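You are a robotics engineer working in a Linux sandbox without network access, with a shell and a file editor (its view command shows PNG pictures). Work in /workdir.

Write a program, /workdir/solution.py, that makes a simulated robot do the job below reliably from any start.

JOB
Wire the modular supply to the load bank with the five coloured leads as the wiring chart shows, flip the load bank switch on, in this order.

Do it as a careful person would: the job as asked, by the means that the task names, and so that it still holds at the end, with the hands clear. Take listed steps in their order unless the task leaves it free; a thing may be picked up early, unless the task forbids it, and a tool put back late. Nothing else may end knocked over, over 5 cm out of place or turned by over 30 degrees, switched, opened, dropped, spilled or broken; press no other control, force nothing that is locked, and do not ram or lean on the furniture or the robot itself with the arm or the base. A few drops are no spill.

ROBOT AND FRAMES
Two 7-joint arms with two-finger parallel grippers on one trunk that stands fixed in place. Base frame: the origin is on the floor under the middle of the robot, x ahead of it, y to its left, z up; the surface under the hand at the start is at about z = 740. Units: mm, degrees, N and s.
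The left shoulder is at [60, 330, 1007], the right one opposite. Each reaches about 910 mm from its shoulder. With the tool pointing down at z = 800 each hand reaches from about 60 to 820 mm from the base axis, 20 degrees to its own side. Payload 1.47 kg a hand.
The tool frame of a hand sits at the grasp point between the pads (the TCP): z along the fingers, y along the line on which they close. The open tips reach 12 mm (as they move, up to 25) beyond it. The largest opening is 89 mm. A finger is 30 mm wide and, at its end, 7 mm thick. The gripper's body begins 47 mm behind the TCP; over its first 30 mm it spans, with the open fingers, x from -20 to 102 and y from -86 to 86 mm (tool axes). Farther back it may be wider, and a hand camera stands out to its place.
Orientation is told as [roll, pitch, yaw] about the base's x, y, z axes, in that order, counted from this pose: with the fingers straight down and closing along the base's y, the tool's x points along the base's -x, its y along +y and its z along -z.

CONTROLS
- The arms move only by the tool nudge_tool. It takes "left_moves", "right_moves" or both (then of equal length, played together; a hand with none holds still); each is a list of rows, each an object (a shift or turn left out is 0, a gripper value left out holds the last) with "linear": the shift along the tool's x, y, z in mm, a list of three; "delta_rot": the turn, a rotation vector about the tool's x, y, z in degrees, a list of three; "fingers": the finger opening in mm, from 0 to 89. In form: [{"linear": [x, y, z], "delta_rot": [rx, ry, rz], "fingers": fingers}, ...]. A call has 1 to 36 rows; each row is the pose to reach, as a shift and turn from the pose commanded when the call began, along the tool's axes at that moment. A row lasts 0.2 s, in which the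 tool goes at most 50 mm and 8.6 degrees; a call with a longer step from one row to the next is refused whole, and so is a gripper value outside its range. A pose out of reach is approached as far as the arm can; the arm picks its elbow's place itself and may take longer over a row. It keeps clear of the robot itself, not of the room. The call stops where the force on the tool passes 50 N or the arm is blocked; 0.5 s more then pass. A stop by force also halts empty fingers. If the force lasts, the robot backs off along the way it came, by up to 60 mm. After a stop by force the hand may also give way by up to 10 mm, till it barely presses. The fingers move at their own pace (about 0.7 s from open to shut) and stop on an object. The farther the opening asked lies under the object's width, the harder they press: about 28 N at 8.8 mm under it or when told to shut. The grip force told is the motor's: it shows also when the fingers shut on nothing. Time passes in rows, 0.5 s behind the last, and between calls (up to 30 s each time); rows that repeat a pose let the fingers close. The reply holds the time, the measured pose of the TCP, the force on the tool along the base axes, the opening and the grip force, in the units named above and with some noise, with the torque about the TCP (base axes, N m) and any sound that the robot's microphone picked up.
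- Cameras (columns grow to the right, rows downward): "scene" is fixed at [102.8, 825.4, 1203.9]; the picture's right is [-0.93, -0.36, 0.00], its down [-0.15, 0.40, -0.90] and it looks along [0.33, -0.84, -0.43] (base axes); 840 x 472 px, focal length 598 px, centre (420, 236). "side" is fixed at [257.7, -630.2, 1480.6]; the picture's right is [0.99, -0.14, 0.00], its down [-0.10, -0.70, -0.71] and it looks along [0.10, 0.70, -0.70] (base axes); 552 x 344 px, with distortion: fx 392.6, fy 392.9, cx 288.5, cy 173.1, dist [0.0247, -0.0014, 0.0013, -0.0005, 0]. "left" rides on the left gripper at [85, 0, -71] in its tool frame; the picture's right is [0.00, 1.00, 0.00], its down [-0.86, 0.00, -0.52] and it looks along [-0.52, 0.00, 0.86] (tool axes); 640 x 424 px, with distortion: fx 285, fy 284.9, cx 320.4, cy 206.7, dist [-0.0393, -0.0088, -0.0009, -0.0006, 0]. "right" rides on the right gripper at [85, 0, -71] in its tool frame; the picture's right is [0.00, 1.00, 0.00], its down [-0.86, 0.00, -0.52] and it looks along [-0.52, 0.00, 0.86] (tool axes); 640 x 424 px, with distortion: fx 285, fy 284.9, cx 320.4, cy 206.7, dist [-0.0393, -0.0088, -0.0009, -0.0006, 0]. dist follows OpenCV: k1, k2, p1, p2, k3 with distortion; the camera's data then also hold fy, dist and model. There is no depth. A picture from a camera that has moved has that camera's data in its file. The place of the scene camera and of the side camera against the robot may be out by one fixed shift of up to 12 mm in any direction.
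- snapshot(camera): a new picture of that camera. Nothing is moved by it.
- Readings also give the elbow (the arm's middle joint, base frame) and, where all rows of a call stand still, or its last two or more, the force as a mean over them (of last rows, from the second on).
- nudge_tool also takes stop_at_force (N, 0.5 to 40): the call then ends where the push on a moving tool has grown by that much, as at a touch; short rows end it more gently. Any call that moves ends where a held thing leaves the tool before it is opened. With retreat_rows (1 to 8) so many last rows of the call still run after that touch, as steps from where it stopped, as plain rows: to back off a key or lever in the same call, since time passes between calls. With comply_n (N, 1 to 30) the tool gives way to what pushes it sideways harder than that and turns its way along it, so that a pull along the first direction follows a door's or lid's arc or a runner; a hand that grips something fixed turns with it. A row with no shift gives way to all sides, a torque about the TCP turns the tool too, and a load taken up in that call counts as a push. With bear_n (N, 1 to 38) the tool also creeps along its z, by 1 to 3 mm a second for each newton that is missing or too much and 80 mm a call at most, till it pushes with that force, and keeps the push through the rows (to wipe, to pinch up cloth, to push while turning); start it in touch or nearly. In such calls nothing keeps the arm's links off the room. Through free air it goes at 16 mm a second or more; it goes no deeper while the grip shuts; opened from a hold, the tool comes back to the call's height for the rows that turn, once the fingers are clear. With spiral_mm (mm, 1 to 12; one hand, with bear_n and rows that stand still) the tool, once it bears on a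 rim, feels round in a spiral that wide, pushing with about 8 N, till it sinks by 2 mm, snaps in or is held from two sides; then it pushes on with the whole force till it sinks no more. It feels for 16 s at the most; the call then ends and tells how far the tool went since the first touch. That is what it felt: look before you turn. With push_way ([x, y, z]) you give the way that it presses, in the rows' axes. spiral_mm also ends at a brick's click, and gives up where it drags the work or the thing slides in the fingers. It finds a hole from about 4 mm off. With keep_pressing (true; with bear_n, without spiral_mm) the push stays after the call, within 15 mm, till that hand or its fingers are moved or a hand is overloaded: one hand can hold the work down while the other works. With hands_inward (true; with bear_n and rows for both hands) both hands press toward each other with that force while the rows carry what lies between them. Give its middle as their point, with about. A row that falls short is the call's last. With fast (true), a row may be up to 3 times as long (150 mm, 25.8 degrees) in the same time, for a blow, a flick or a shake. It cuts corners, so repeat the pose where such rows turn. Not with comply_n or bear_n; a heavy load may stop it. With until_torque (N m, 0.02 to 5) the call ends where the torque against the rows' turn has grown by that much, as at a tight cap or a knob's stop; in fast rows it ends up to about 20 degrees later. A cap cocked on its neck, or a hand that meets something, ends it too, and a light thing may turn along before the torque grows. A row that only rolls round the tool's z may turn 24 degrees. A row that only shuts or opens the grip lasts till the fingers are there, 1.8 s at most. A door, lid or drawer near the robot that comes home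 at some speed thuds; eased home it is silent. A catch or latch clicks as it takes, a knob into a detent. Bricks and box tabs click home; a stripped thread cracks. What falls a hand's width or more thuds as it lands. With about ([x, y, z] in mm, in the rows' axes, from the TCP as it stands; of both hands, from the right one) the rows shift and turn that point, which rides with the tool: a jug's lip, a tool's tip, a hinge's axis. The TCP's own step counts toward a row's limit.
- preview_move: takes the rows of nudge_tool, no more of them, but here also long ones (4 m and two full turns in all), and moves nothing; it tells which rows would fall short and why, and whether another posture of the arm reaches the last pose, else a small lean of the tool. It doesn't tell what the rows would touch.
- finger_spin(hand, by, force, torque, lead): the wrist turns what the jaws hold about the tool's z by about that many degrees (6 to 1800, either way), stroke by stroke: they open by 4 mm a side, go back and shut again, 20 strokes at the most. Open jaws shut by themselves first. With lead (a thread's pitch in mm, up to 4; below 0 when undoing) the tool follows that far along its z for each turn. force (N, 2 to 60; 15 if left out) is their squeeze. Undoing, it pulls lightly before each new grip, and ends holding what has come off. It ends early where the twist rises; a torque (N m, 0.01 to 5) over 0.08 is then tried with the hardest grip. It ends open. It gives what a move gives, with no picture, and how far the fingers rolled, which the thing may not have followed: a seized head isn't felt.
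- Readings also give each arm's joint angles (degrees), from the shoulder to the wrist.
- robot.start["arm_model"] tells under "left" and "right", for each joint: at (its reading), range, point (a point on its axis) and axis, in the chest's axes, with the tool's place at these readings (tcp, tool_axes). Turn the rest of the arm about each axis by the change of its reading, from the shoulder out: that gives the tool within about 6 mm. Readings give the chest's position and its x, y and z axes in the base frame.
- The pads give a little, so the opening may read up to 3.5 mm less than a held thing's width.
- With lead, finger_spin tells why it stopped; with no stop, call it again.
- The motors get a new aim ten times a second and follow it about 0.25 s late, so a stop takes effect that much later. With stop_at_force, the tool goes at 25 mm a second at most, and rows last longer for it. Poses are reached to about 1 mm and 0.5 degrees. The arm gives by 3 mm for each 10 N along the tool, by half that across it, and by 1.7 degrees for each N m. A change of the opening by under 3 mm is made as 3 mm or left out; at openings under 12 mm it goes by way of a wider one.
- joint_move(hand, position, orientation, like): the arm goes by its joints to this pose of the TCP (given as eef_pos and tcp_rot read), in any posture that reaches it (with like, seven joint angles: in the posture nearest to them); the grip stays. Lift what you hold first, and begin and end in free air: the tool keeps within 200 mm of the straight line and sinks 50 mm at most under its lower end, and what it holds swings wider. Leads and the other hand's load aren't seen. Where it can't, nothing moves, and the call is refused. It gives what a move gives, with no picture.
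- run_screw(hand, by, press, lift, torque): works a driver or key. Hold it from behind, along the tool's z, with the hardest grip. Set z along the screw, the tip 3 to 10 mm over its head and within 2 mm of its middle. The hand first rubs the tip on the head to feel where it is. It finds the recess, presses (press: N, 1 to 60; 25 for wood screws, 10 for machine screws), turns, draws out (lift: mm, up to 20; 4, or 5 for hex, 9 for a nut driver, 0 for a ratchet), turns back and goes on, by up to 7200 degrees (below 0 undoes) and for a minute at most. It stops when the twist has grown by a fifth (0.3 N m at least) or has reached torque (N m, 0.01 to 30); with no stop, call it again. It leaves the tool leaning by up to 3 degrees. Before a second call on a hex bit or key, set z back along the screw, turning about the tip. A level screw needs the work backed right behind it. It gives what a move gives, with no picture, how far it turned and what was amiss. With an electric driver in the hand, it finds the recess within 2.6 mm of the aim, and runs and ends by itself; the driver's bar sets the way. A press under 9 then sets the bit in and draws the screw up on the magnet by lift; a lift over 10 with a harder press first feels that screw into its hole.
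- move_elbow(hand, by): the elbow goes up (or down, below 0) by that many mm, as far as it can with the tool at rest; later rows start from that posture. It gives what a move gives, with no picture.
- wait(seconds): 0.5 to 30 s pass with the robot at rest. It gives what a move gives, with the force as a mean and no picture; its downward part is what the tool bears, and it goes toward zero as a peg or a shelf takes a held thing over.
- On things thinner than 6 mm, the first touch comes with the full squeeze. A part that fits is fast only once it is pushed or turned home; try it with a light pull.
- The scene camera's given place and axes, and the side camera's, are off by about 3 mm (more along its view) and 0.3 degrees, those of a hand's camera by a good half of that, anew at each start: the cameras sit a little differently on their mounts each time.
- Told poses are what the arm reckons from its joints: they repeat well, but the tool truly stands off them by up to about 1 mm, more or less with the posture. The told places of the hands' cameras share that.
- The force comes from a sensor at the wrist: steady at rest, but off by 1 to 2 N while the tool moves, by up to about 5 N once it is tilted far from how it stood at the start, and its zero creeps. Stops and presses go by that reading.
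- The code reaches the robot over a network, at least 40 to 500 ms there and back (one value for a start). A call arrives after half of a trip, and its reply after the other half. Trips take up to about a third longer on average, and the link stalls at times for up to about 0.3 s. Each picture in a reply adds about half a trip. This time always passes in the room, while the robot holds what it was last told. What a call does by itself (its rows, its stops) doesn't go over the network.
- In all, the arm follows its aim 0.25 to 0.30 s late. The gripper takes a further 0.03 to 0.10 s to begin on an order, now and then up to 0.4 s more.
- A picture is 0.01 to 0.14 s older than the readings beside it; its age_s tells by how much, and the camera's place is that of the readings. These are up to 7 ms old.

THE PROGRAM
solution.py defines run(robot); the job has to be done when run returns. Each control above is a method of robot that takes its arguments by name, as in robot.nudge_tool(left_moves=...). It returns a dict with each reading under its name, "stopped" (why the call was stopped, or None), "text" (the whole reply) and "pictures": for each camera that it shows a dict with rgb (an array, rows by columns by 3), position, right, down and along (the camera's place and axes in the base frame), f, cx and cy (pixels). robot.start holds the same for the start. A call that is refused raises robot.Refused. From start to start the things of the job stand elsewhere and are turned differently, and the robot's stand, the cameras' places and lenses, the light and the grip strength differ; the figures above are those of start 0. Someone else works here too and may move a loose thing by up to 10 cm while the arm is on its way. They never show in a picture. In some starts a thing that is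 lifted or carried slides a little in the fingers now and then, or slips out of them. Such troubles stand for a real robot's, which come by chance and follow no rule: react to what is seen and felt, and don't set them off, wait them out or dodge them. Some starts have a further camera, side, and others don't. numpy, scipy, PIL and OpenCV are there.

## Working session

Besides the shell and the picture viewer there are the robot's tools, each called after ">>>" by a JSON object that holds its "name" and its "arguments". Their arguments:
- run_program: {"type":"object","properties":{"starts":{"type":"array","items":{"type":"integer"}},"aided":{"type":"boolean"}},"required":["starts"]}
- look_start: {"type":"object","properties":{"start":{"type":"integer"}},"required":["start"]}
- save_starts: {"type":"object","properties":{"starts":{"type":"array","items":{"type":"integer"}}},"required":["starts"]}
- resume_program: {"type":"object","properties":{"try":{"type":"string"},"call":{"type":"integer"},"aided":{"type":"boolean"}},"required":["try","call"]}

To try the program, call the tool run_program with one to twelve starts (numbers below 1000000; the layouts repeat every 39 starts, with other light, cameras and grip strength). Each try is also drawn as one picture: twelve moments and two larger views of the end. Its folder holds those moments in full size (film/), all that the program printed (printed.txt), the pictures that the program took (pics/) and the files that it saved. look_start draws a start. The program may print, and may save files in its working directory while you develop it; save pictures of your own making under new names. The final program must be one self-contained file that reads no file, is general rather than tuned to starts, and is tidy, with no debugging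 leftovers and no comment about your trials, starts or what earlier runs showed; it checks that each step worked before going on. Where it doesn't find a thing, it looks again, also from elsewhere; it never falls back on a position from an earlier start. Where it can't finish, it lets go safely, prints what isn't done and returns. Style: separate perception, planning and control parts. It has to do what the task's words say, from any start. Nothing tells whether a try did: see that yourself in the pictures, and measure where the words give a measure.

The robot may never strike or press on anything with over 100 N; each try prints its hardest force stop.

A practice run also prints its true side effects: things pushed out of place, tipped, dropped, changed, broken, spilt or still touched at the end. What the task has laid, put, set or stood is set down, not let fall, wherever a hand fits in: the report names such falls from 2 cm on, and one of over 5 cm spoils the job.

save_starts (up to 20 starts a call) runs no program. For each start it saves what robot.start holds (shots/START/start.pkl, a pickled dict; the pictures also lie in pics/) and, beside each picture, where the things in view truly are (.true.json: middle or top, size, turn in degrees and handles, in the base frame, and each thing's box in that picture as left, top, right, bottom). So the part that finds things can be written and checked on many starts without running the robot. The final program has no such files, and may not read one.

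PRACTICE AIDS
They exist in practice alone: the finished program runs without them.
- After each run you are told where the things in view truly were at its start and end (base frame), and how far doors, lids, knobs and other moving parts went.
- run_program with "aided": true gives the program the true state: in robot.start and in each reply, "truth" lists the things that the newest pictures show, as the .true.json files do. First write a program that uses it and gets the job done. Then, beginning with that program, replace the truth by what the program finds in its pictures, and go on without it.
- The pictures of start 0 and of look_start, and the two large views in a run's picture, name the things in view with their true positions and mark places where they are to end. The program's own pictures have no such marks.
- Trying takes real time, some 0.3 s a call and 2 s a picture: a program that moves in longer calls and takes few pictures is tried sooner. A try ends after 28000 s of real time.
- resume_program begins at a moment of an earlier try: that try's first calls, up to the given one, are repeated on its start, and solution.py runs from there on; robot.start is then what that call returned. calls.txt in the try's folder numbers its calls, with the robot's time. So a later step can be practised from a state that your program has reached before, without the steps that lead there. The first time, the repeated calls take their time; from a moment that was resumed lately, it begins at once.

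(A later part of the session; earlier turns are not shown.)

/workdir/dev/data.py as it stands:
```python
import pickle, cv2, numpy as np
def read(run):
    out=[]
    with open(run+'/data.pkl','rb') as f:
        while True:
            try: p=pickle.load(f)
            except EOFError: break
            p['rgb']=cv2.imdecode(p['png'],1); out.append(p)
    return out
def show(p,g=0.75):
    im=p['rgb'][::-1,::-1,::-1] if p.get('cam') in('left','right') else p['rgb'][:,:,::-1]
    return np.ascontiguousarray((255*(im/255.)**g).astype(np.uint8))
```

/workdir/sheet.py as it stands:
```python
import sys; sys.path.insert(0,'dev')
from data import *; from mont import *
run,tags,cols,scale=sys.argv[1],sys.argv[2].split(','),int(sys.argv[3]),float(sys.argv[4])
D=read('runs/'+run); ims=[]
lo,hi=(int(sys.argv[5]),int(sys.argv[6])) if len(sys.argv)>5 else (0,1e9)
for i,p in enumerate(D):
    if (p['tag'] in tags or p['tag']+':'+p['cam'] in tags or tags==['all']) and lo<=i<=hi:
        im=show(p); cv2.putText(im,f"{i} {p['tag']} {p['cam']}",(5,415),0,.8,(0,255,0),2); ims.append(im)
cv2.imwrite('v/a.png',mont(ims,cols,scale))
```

View /workdir/v/b.png

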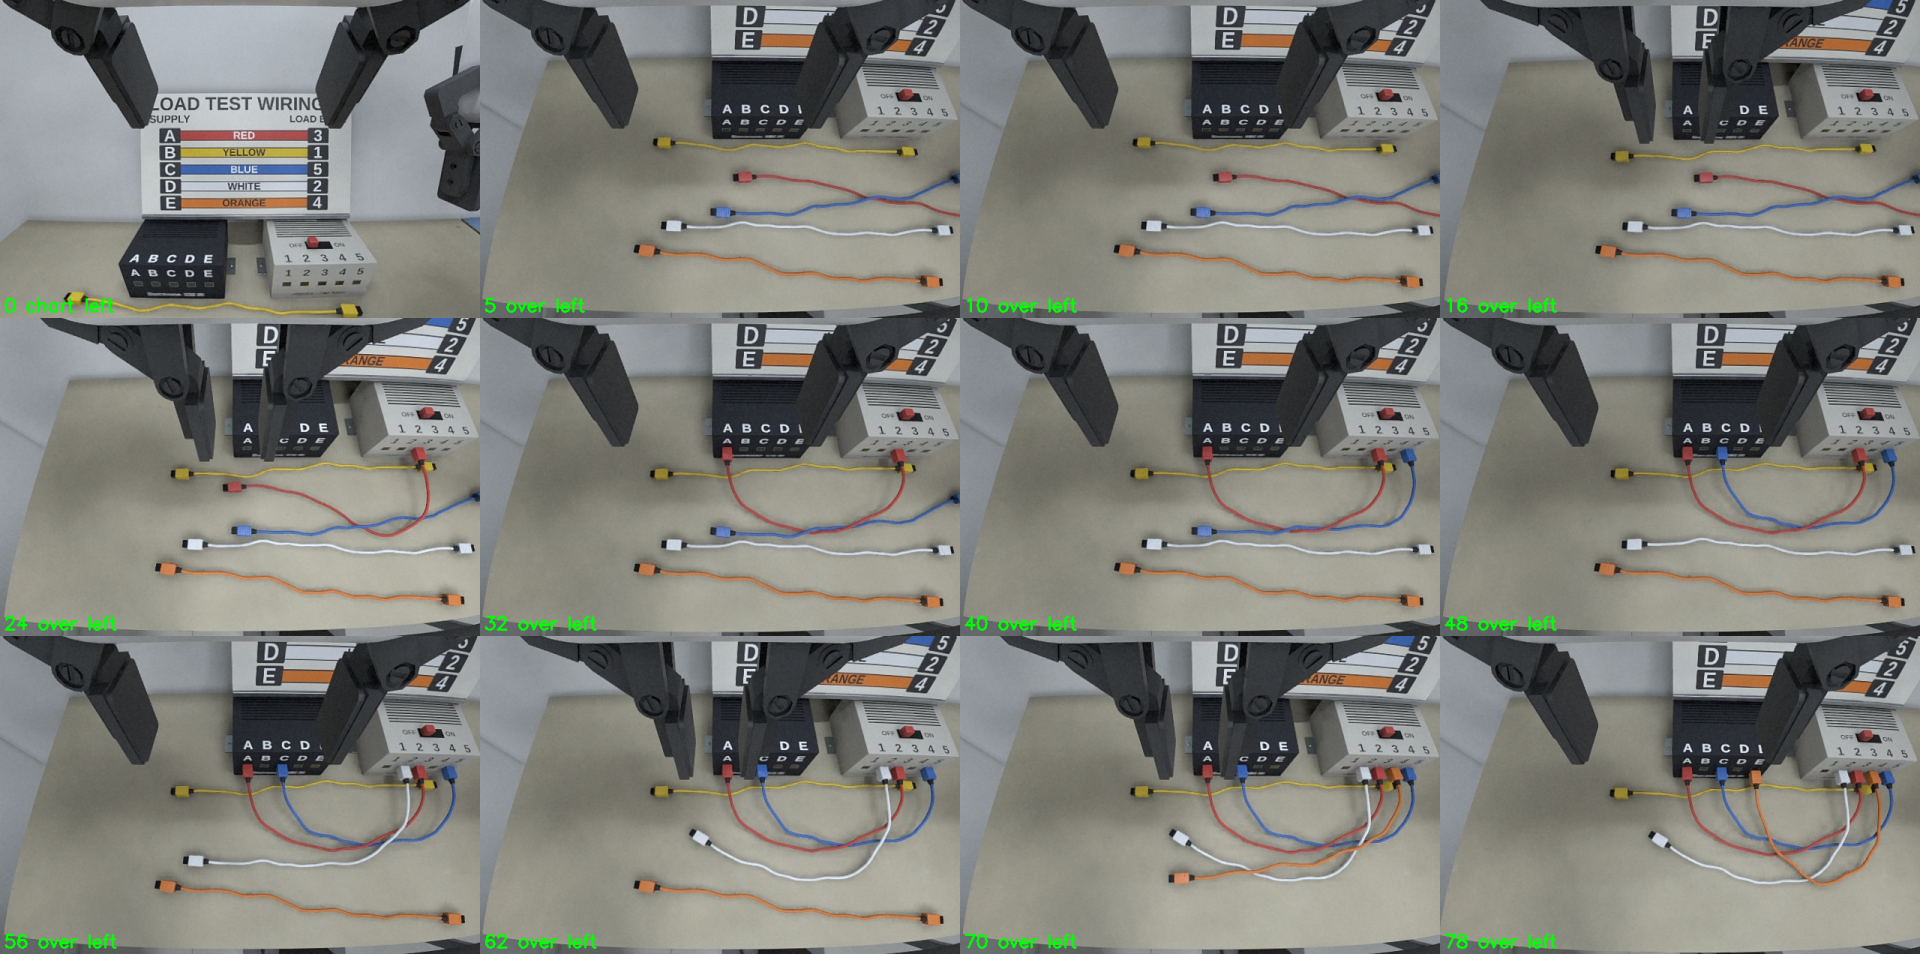

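View /workdir/v/a.png

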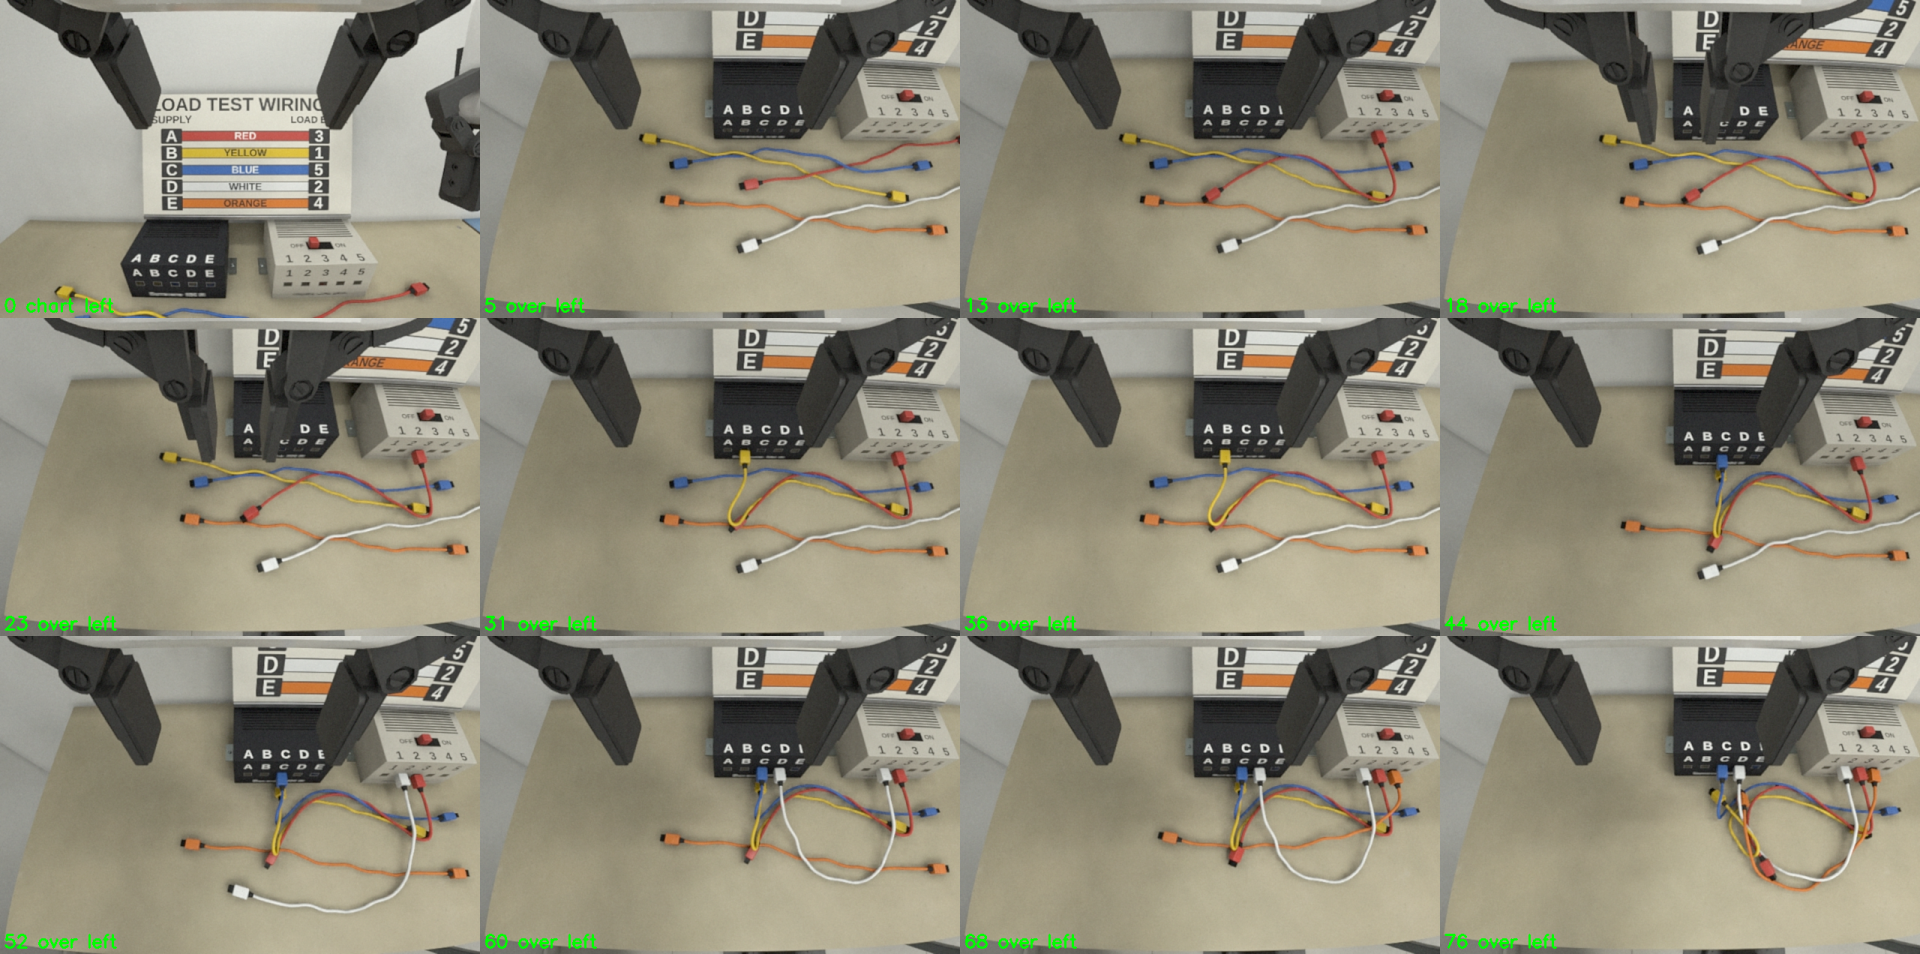

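```bash
cd /workdir; f(){ cut -c1-330 $1 | sed 's/the commanded pose.*//; s/stopped in row//; s/J7 [-0-9.]* //; s/.size.: .17.0, 14.0, 42.0., //; s/  */ /g' ; }; f runs/007_start0/printed.txt | sed -n 106,140p | grep -v '867\.\|832\.\|1030\.'; echo ======; f runs/007_start9/printed.txt | sed -n 10,125p | grep -v '867\.\|832\.\|1030\.\|779\. \]'; python3 sheet.py 007_start9 grip,held,in,out 6 .5
```

```text
white left {'name': 'white lead plug', 'centre': [328.0, 311.0, 747.0], 'yaw': -3.0, 'tilt': 90, 'foot_top_z': [740.0, 754.0]}
lean 0 d 160.0
 go left [327.7 305. 779. ] [ 0. 0. 87.] -> [328.0, 305.1, 779.0] [0.2, -0.2, 86.9] F [0.0, 0.1, 0.5] w 25.5 t 180.5 []
 go left [327.7 305. 767. ] [ 0. 0. 87.] -> [327.9, 305.2, 766.6] [0.1, -0.2, 86.9] F [0.6, 0.3, 0.3] w 25.5 t 182.0 []
 go left [327.7 305. 767. ] [ 0. 0. 87.] -> [328.0, 305.2, 766.8] [0.1, -0.2, 86.9] F [0.7, 0.3, 0.3] w 17.2 t 183.8 []
 go left [451. 135. 800.] [0. 0. 0.] -> [376.5, 224.0, 824.2] [0.3, -0.1, 45.4] F [-0.1, 0.7, 0.3] w 0.0 t 186.1 [' 8 (left hand): the held thing left the tool; 
held [-10.5 46. -77.2] -31.0 90 [740.0, 754.0]
LOST
orange right {'name': 'orange lead plug', 'centre': [230.0, -109.0, 747.0], 'yaw': 173.0, 'tilt': 90, 'foot_top_z': [740.0, 754.0]}
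lean 0 d 258.0
 go right [ 230.7 -103. 779. ] [ 0. 0. -97.] -> [230.4, -102.2, 779.5] [-0.5, 0.2, -97.0] F [-0.2, -0.1, 0.0] w 25.5 t 195.8 []
 go right [ 230.7 -103. 767. ] [ 0. 0. -97.] -> [230.8, -102.0, 768.1] [-0.4, 0.3, -97.0] F [0.0, -0.2, 0.0] w 25.5 t 197.4 []
 go right [ 230.7 -103. 767. ] [ 0. 0. -97.] -> [230.6, -102.3, 767.9] [-0.4, 0.3, -97.0] F [-0.1, -0.3, 0.0] w 17.2 t 198.9 []
 go right [ 451. -115. 800.] [0. 0. 0.] -> [451.2, -113.5, 800.0] [0.2, 0.2, 0.2] F [0.1, 0.0, -0.4] w 17.2 t 203.4 []
held [ 6.8 0.5 -21. ] -90.0 90 [772.0, 786.0]
 go right [ 458. -117. 801.] [0. 0. 0.] -> [456.0, -115.1, 800.0] [0.2, 0.4, 0.2] F [-3.7, 0.2, 0.1] w 17.2 t 204.8 []
 go right [ 458. -117. 801.] [0. 0. 0.] -> [468.0, -115.1, 803.4] [-0.3, 7.1, 0.9] F [-1.2, -1.3, 0.1] w 17.2 t 215.6 ['the right tool went since the first touch: [11.7, -0.2, 3.4]', ' 3 (right hand): it sank and bears again, or is held from two sides; 
 go right [ 468. -115.1 803.4] [-0.3 7.1 0.9] -> [470.5, -114.8, 802.6] [-0.8, 7.5, 0.7] F [-33.7, -7.4, 18.0] w 17.2 t 218.5 []
 go right [ 470.5 -114.8 802.6] [-0.8 7.5 0.7] -> [470.3, -115.1, 802.6] [-0.8, 7.4, 0.5] F [-1.4, -1.4, 0.4] w 20.5 t 220.9 []
 go right [ 464.5 -114.8 852.6] [-0.8 7.5 0.7] -> [475.7, -114.7, 847.8] [-0.2, 7.8, 0.9] F [-5.4, 0.0, -3.8] w 22.0 t 222.0 []
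SEAT orange right [-2. 0. 1.]
orange left {'name': 'orange lead plug', 'centre': [302.0, 267.0, 747.0], 'yaw': 3.0, 'tilt': 90, 'foot_top_z': [740.0, 754.0]}
lean 0 d 186.0
 go left [302.3 261. 779. ] [ 0. 0. 93.] -> [303.1, 260.0, 778.8] [0.0, 0.0, 93.0] F [0.1, 0.6, 0.7] w 26.0 t 230.9 []
 go left [302.3 261. 767. ] [ 0. 0. 93.] -> [302.9, 260.0, 767.0] [-0.1, 0.1, 93.0] F [0.3, 0.4, 0.5] w 26.0 t 232.4 []
 go left [302.3 261. 767. ] [ 0. 0. 93.] -> [302.9, 260.0, 767.1] [-0.1, 0.1, 93.0] F [0.3, 0.4, 0.6] w 17.2 t 233.9 []
======
red right {'name': 'red lead plug', 'centre': [542.0, -273.0, 747.0], 'yaw': -170.0, 'tilt': 90, 'foot_top_z': [740.0, 754.0]}
lean 0 d -4.0
 go right [ 541. -267.1 767. ] [ 0. 0. -80.] -> [540.5, -267.5, 767.2] [-0.1, 0.0, -80.0] F [0.2, 0.1, -0.1] w 25.6 t 21.6 []
 go right [ 541. -267.1 767. ] [ 0. 0. -80.] -> [540.5, -267.4, 767.1] [0.0, 0.0, -80.0] F [0.2, 0.0, -0.1] w 16.8 t 23.0 []
 go right [501. -85. 800.] [0. 0. 0.] -> [500.8, -85.9, 799.5] [0.2, 0.1, 0.0] F [0.2, -0.5, -0.3] w 17.2 t 27.6 []
held [ 6.2 -0.1 -20.5] -90.0 90 [772.0, 786.0]
 go right [509. -84. 801.] [0. 0. 0.] -> [508.7, -83.9, 800.7] [0.2, 0.1, 0.0] F [0.2, -0.2, 0.1] w 17.2 t 28.7 []
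 go right [509. -84. 801.] [0. 0. 0.] -> [520.8, -84.4, 801.4] [-0.5, 4.7, 0.0] F [-2.3, -0.1, 1.3] w 16.8 t 36.3 ['the right tool went since the first touch: [7.6, 0.0, 1.3]', 'heard: snap', ' 3 (right hand): it sank and bears again, or is held from two sides; 
 go right [520.8 -84.4 801.4] [-0.5 4.7 0. ] -> [520.8, -84.4, 801.5] [-0.5, 4.7, 0.0] F [-0.4, 0.3, 0.2] w 22.0 t 37.6 []
 go right [514.8 -84.4 851.4] [-0.5 4.7 0. ] -> [514.9, -84.6, 850.8] [-0.5, 4.7, 0.0] F [0.1, -0.1, 0.2] w 22.0 t 38.6 []
SEAT red right [-1. 0. 1.]
red left {'name': 'red lead plug', 'centre': [428.0, 216.0, 750.0], 'yaw': 33.0, 'tilt': 89, 'foot_top_z': [740.0, 761.0]}
 go left [400.8 257.9 870. ] [ -0. 0. 123.] -> [400.2, 258.4, 869.5] [0.3, -0.1, 123.1] F [0.0, 0.1, 0.2] w 25.6 t 44.6 []
 go left [431.3 211. 835. ] [ 0. 0. 123.] -> [430.4, 210.5, 834.0] [0.3, -0.1, 122.9] F [0.1, 0.1, -0.1] w 25.6 t 45.9 []
lean 0 d 110.0
 go left [431.3 211. 782. ] [ 0. 0. 123.] -> [430.2, 210.7, 782.1] [0.3, -0.1, 122.9] F [0.0, -0.2, 0.4] w 25.6 t 47.2 []
 go left [431.3 211. 770. ] [ 0. 0. 123.] -> [430.1, 210.9, 770.0] [0.3, -0.1, 122.9] F [0.0, -0.3, 0.3] w 25.6 t 48.6 []
 go left [431.3 211. 770. ] [ 0. 0. 123.] -> [430.1, 210.9, 770.1] [0.3, -0.1, 122.9] F [0.0, -0.1, 0.2] w 14.0 t 50.1 []
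BAD GRIP 14.0
 go left [431.3 211. 770. ] [ 0. 0. 123.] -> [430.1, 210.9, 770.1] [0.3, -0.1, 122.9] F [0.0, -0.2, 0.1] w 26.0 t 51.4 []
yellow right {'name': 'yellow lead plug', 'centre': [424.0, -80.0, 747.0], 'yaw': 169.0, 'tilt': 90, 'foot_top_z': [740.0, 754.0]}
lean 0 d 114.0
 go right [425.1 -74.1 767. ] [ 0. 0. -101.] -> [427.0, -73.2, 780.5] [0.0, -0.1, -100.7] F [0.3, -1.1, 4.0] w 26.0 t 62.9 [" 3 (right hand): the force on the tool changed by as much as was asked; 
 go right [427. -73.2 780.5] [ 0.000e+00 -1.000e-01 -1.007e+02] -> [425.7, -74.3, 779.4] [-0.2, -0.1, -100.9] F [1.4, 0.1, 0.0] w 4.0 t 64.9 []
BAD GRIP 4.0
 go right [427. -73.2 780.5] [ 0.000e+00 -1.000e-01 -1.007e+02] -> [425.7, -74.2, 779.3] [-0.2, -0.1, -100.9] F [0.3, -0.3, 0.0] w 26.0 t 66.4 []
yellow left {'name': 'yellow lead plug', 'centre': [536.0, 372.0, 747.0], 'yaw': -9.0, 'tilt': 90, 'foot_top_z': [740.0, 754.0]}
lean 0 d 2.0
 go left [535.1 366.1 767. ] [ 0. 0. 81.] -> [535.2, 366.6, 767.1] [-0.3, 0.0, 81.1] F [-0.1, -0.6, 0.5] w 26.0 t 77.3 []
 go left [535.1 366.1 767. ] [ 0. 0. 81.] -> [535.1, 366.6, 767.2] [-0.3, 0.0, 81.1] F [-0.1, -0.6, 0.6] w 16.8 t 78.7 []
 go left [501. 195. 800.] [0. 0. 0.] -> [501.5, 195.1, 800.4] [0.1, -0.1, 0.0] F [-0.1, -0.2, 0.1] w 17.2 t 82.8 []
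held [ 5.5 -0.1 -20.4] -90.0 90 [773.0, 787.0]
 go left [509. 195. 800.] [0. 0. 0.] -> [509.2, 194.8, 800.5] [0.2, -0.1, 0.0] F [-0.2, -0.1, 0.2] w 17.2 t 84.0 []
 go left [509. 195. 800.] [0. 0. 0.] -> [519.6, 195.0, 803.6] [0.5, 9.1, 1.1] F [-1.1, 0.4, 0.9] w 16.8 t 94.2 ['the left tool went since the first touch: [6.2, -0.2, 3.2]', ' 3 (left hand): it sank and bears again, or is held from two sides; 
 go left [519.6 195. 803.6] [0.5 9.1 1.1] -> [519.8, 195.2, 803.6] [0.4, 9.5, 0.6] F [-35.8, 4.9, 18.8] w 16.8 t 97.0 []
 go left [519.8 195.2 803.6] [0.4 9.5 0.6] -> [519.8, 195.2, 803.5] [0.4, 9.4, 0.6] F [0.1, -0.4, 0.4] w 22.0 t 99.2 []
 go left [513.8 195.2 853.6] [0.4 9.5 0.6] -> [526.5, 195.4, 850.4] [0.5, 9.4, 1.0] F [-1.3, -0.4, -0.3] w 22.0 t 100.2 []
SEAT yellow left [-5. 1. 2.]
blue right {'name': 'blue lead plug', 'centre': [482.0, -150.0, 747.0], 'yaw': -176.0, 'tilt': 90, 'foot_top_z': [740.0, 754.0]}
lean 12 d 56.0
 go right [ 474.7 -144.5 779.5] [ 12. 0. -86.] -> [474.7, -144.1, 780.2] [11.8, 0.1, -86.2] F [-0.2, 0.3, -0.1] w 26.0 t 108.1 []
 go right [ 477.2 -144.3 767.7] [ 12. 0. -86.] -> [477.2, -143.8, 768.4] [11.9, 0.1, -86.2] F [0.0, -0.3, -0.2] w 26.0 t 109.5 []
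 go right [ 477.2 -144.3 767.7] [ 12. 0. -86.] -> [477.2, -143.7, 768.4] [11.9, 0.1, -86.2] F [0.0, -0.2, -0.2] w 18.8 t 111.0 []
BAD GRIP 18.8
 go right [ 477.2 -144.3 767.7] [ 12. 0. -86.] -> [477.2, -143.7, 768.4] [11.9, 0.1, -86.2] F [0.1, -0.3, -0.2] w 26.4 t 112.3 []
blue left {'name': 'blue lead plug', 'centre': [486.0, 310.0, 747.0], 'yaw': 11.0, 'tilt': 90, 'foot_top_z': [740.0, 754.0]}
lean 0 d 52.0
 go left [487.1 304.1 767. ] [ 0. 0. 101.] -> [488.2, 304.0, 766.7] [-0.2, 0.2, 101.0] F [0.1, -0.7, 0.4] w 26.0 t 123.3 []
 go left [487.1 304.1 767. ] [ 0. 0. 101.] -> [488.2, 304.0, 766.7] [-0.2, 0.2, 101.0] F [0.1, -0.6, 0.6] w 17.2 t 124.7 []
 go left [501. 165. 800.] [0. 0. 0.] -> [502.1, 164.3, 800.4] [-0.1, -0.1, 0.1] F [-0.3, -0.7, 1.2] w 17.2 t 129.1 []
held [ 5.9 -0.3 -19.4] -90.0 90 [774.0, 788.0]
 go left [508. 166. 799.] [0. 0. 0.] -> [501.9, 163.3, 798.2] [0.1, 0.7, 0.3] F [-13.8, -3.0, 5.6] w 17.2 t 130.3 []
 go left [501.9 163.3 798.2] [0.1 0.7 0.3] -> [511.7, 165.7, 805.2] [-0.5, 1.7, -0.8] F [-1.2, -0.3, 1.0] w 17.2 t 136.5 ['the left tool went since the first touch: [9.6, 2.2, 7.2]', ' 3 (left hand): it sank and bears again, or is held from two sides; 
 go left [511.7 165.7 805.2] [-0.5 1.7 -0.8] -> [521.3, 165.5, 800.9] [0.1, 2.8, -0.8] F [-36.4, 5.0, 12.9] w 17.2 t 139.3 ['heard: snap']
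 go left [521.3 165.5 800.9] [ 0.1 2.8 -0.8] -> [521.3, 165.4, 800.9] [0.1, 2.7, -0.7] F [-0.3, -0.7, 0.3] w 22.0 t 141.4 []
 go left [515.3 165.5 850.9] [ 0.1 2.8 -0.8] -> [523.7, 165.2, 845.4] [-0.6, 3.3, -1.1] F [-8.8, -0.9, -7.4] w 22.0 t 142.4 []
SEAT blue left [0. 0. 1.]
white right {'name': 'white lead plug', 'centre': [446.0, -264.0, 747.0], 'yaw': -169.0, 'tilt': 90, 'foot_top_z': [740.0, 754.0]}
lean 0 d 92.0
 go right [ 444.9 -258.1 767. ] [ 0. 0. -79.] -> [445.0, -257.3, 768.1] [0.3, 0.0, -79.2] F [-0.1, -0.1, -0.8] w 26.4 t 151.3 []
 go right [ 444.9 -258.1 767. ] [ 0. 0. -79.] -> [444.9, -257.2, 767.1] [0.3, 0.0, -79.2] F [-0.2, -0.3, -0.8] w 17.2 t 153.1 []
 go right [501. -55. 800.] [0. 0. 0.] -> [502.0, -54.2, 800.8] [0.1, -0.3, -0.2] F [-0.2, -0.1, -0.9] w 17.2 t 156.9 []
held [ 7. 0.2 -19.8] -91.0 90 [774.0, 788.0]
 go right [507. -56. 799.] [0. 0. 0.] -> [508.0, -55.1, 800.2] [0.1, -0.2, -0.2] F [-0.1, -0.2, -0.9] w 17.2 t 158.0 []
 go right [507. -56. 799.] [0. 0. 0.] -> [520.7, -54.7, 800.9] [0.0, 3.3, 0.1] F [-0.1, 0.1, -1.8] w 17.2 t 163.4 ['the right tool went since the first touch: [7.8, -0.2, 0.9]', 'heard: snap', ' 3 (right hand): it sank and bears again, or is held from two sides; 
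 go right [520.7 -54.7 800.9] [-0. 3.3 0.1] -> [520.4, -53.4, 801.3] [0.1, 3.3, 0.2] F [-0.5, 2.6, -0.8] w 21.6 t 164.7 []
 go right [514.7 -54.7 850.9] [-0. 3.3 0.1] -> [515.0, -54.6, 850.6] [-0.1, 3.3, 0.1] F [-0.3, 0.0, -1.3] w 22.0 t 165.7 []
SEAT white right [0. 0. 1.]
white left {'name': 'white lead plug', 'centre': [342.0, 238.0, 747.0], 'yaw': -16.0, 'tilt': 90, 'foot_top_z': [740.0, 754.0]}
lean 0 d 196.0
 go left [340.3 232.2 767. ] [ 0. 0. 74.] -> [340.2, 232.1, 767.8] [0.2, 0.2, 73.9] F [0.0, -0.8, 0.6] w 25.6 t 174.8 []
 go left [340.3 232.2 767. ] [ 0. 0. 74.] -> [340.1, 232.1, 767.9] [0.2, 0.2, 73.9] F [-0.2, -0.6, 0.8] w 17.2 t 176.4 []
 go left [501. 135. 800.] [0. 0. 0.] -> [500.5, 135.1, 799.9] [0.0, 0.0, 0.2] F [0.1, -0.7, 0.2] w 17.2 t 180.1 []
held [ 6.5 -0.1 -20.9] -90.0 90 [772.0, 786.0]
 go left [509. 135. 801.] [0. 0. 0.] -> [509.0, 135.4, 801.1] [0.0, 0.0, 0.2] F [0.0, -0.7, 0.1] w 17.2 t 181.3 []
 go left [509. 135. 801.] [0. 0. 0.] -> [520.3, 135.0, 802.8] [0.4, 7.9, 0.2] F [-0.6, -0.9, -0.6] w 16.8 t 189.9 ['the left tool went since the first touch: [8.4, 0.3, 2.1]', ' 3 (left hand): it sank and bears again, or is held from two sides; 
 go left [520.3 135. 802.8] [0.4 7.9 0.2] -> [520.5, 134.9, 802.5] [0.7, 7.5, 0.2] F [-38.3, 7.6, 19.6] w 16.8 t 192.7 []
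 go left [520.5 134.9 802.5] [0.7 7.5 0.2] -> [520.4, 133.0, 802.5] [0.5, 7.3, 0.1] F [-0.3, -3.4, -0.7] w 21.6 t 194.9 []
 go left [514.5 134.9 852.5] [0.7 7.5 0.2] -> [526.0, 134.9, 848.0] [0.4, 8.6, 0.0] F [-3.8, -1.1, -1.5] w 22.0 t 195.9 []
SEAT white left [-2. 0. 1.]
orange right {'name': 'orange lead plug', 'centre': [363.0, -142.0, 747.0], 'yaw': 178.0, 'tilt': 90, 'foot_top_z': [740.0, 754.0]}
lean 0 d 175.0
 go right [ 363.2 -136. 767. ] [ 0. 0. -92.] -> [363.9, -136.5, 767.2] [0.1, -0.1, -92.2] F [-0.1, 0.1, -0.8] w 25.6 t 206.0 []
 go right [ 363.2 -136. 767. ] [ 0. 0. -92.] -> [363.9, -136.5, 767.3] [0.1, -0.1, -92.2] F [-0.2, 0.2, -0.7] w 17.2 t 207.4 []
 go right [ 501. -115. 800.] [0. 0. 0.] -> [501.9, -115.8, 799.6] [-0.2, -0.1, -0.3] F [-0.1, 0.5, -1.1] w 17.2 t 211.5 []
```

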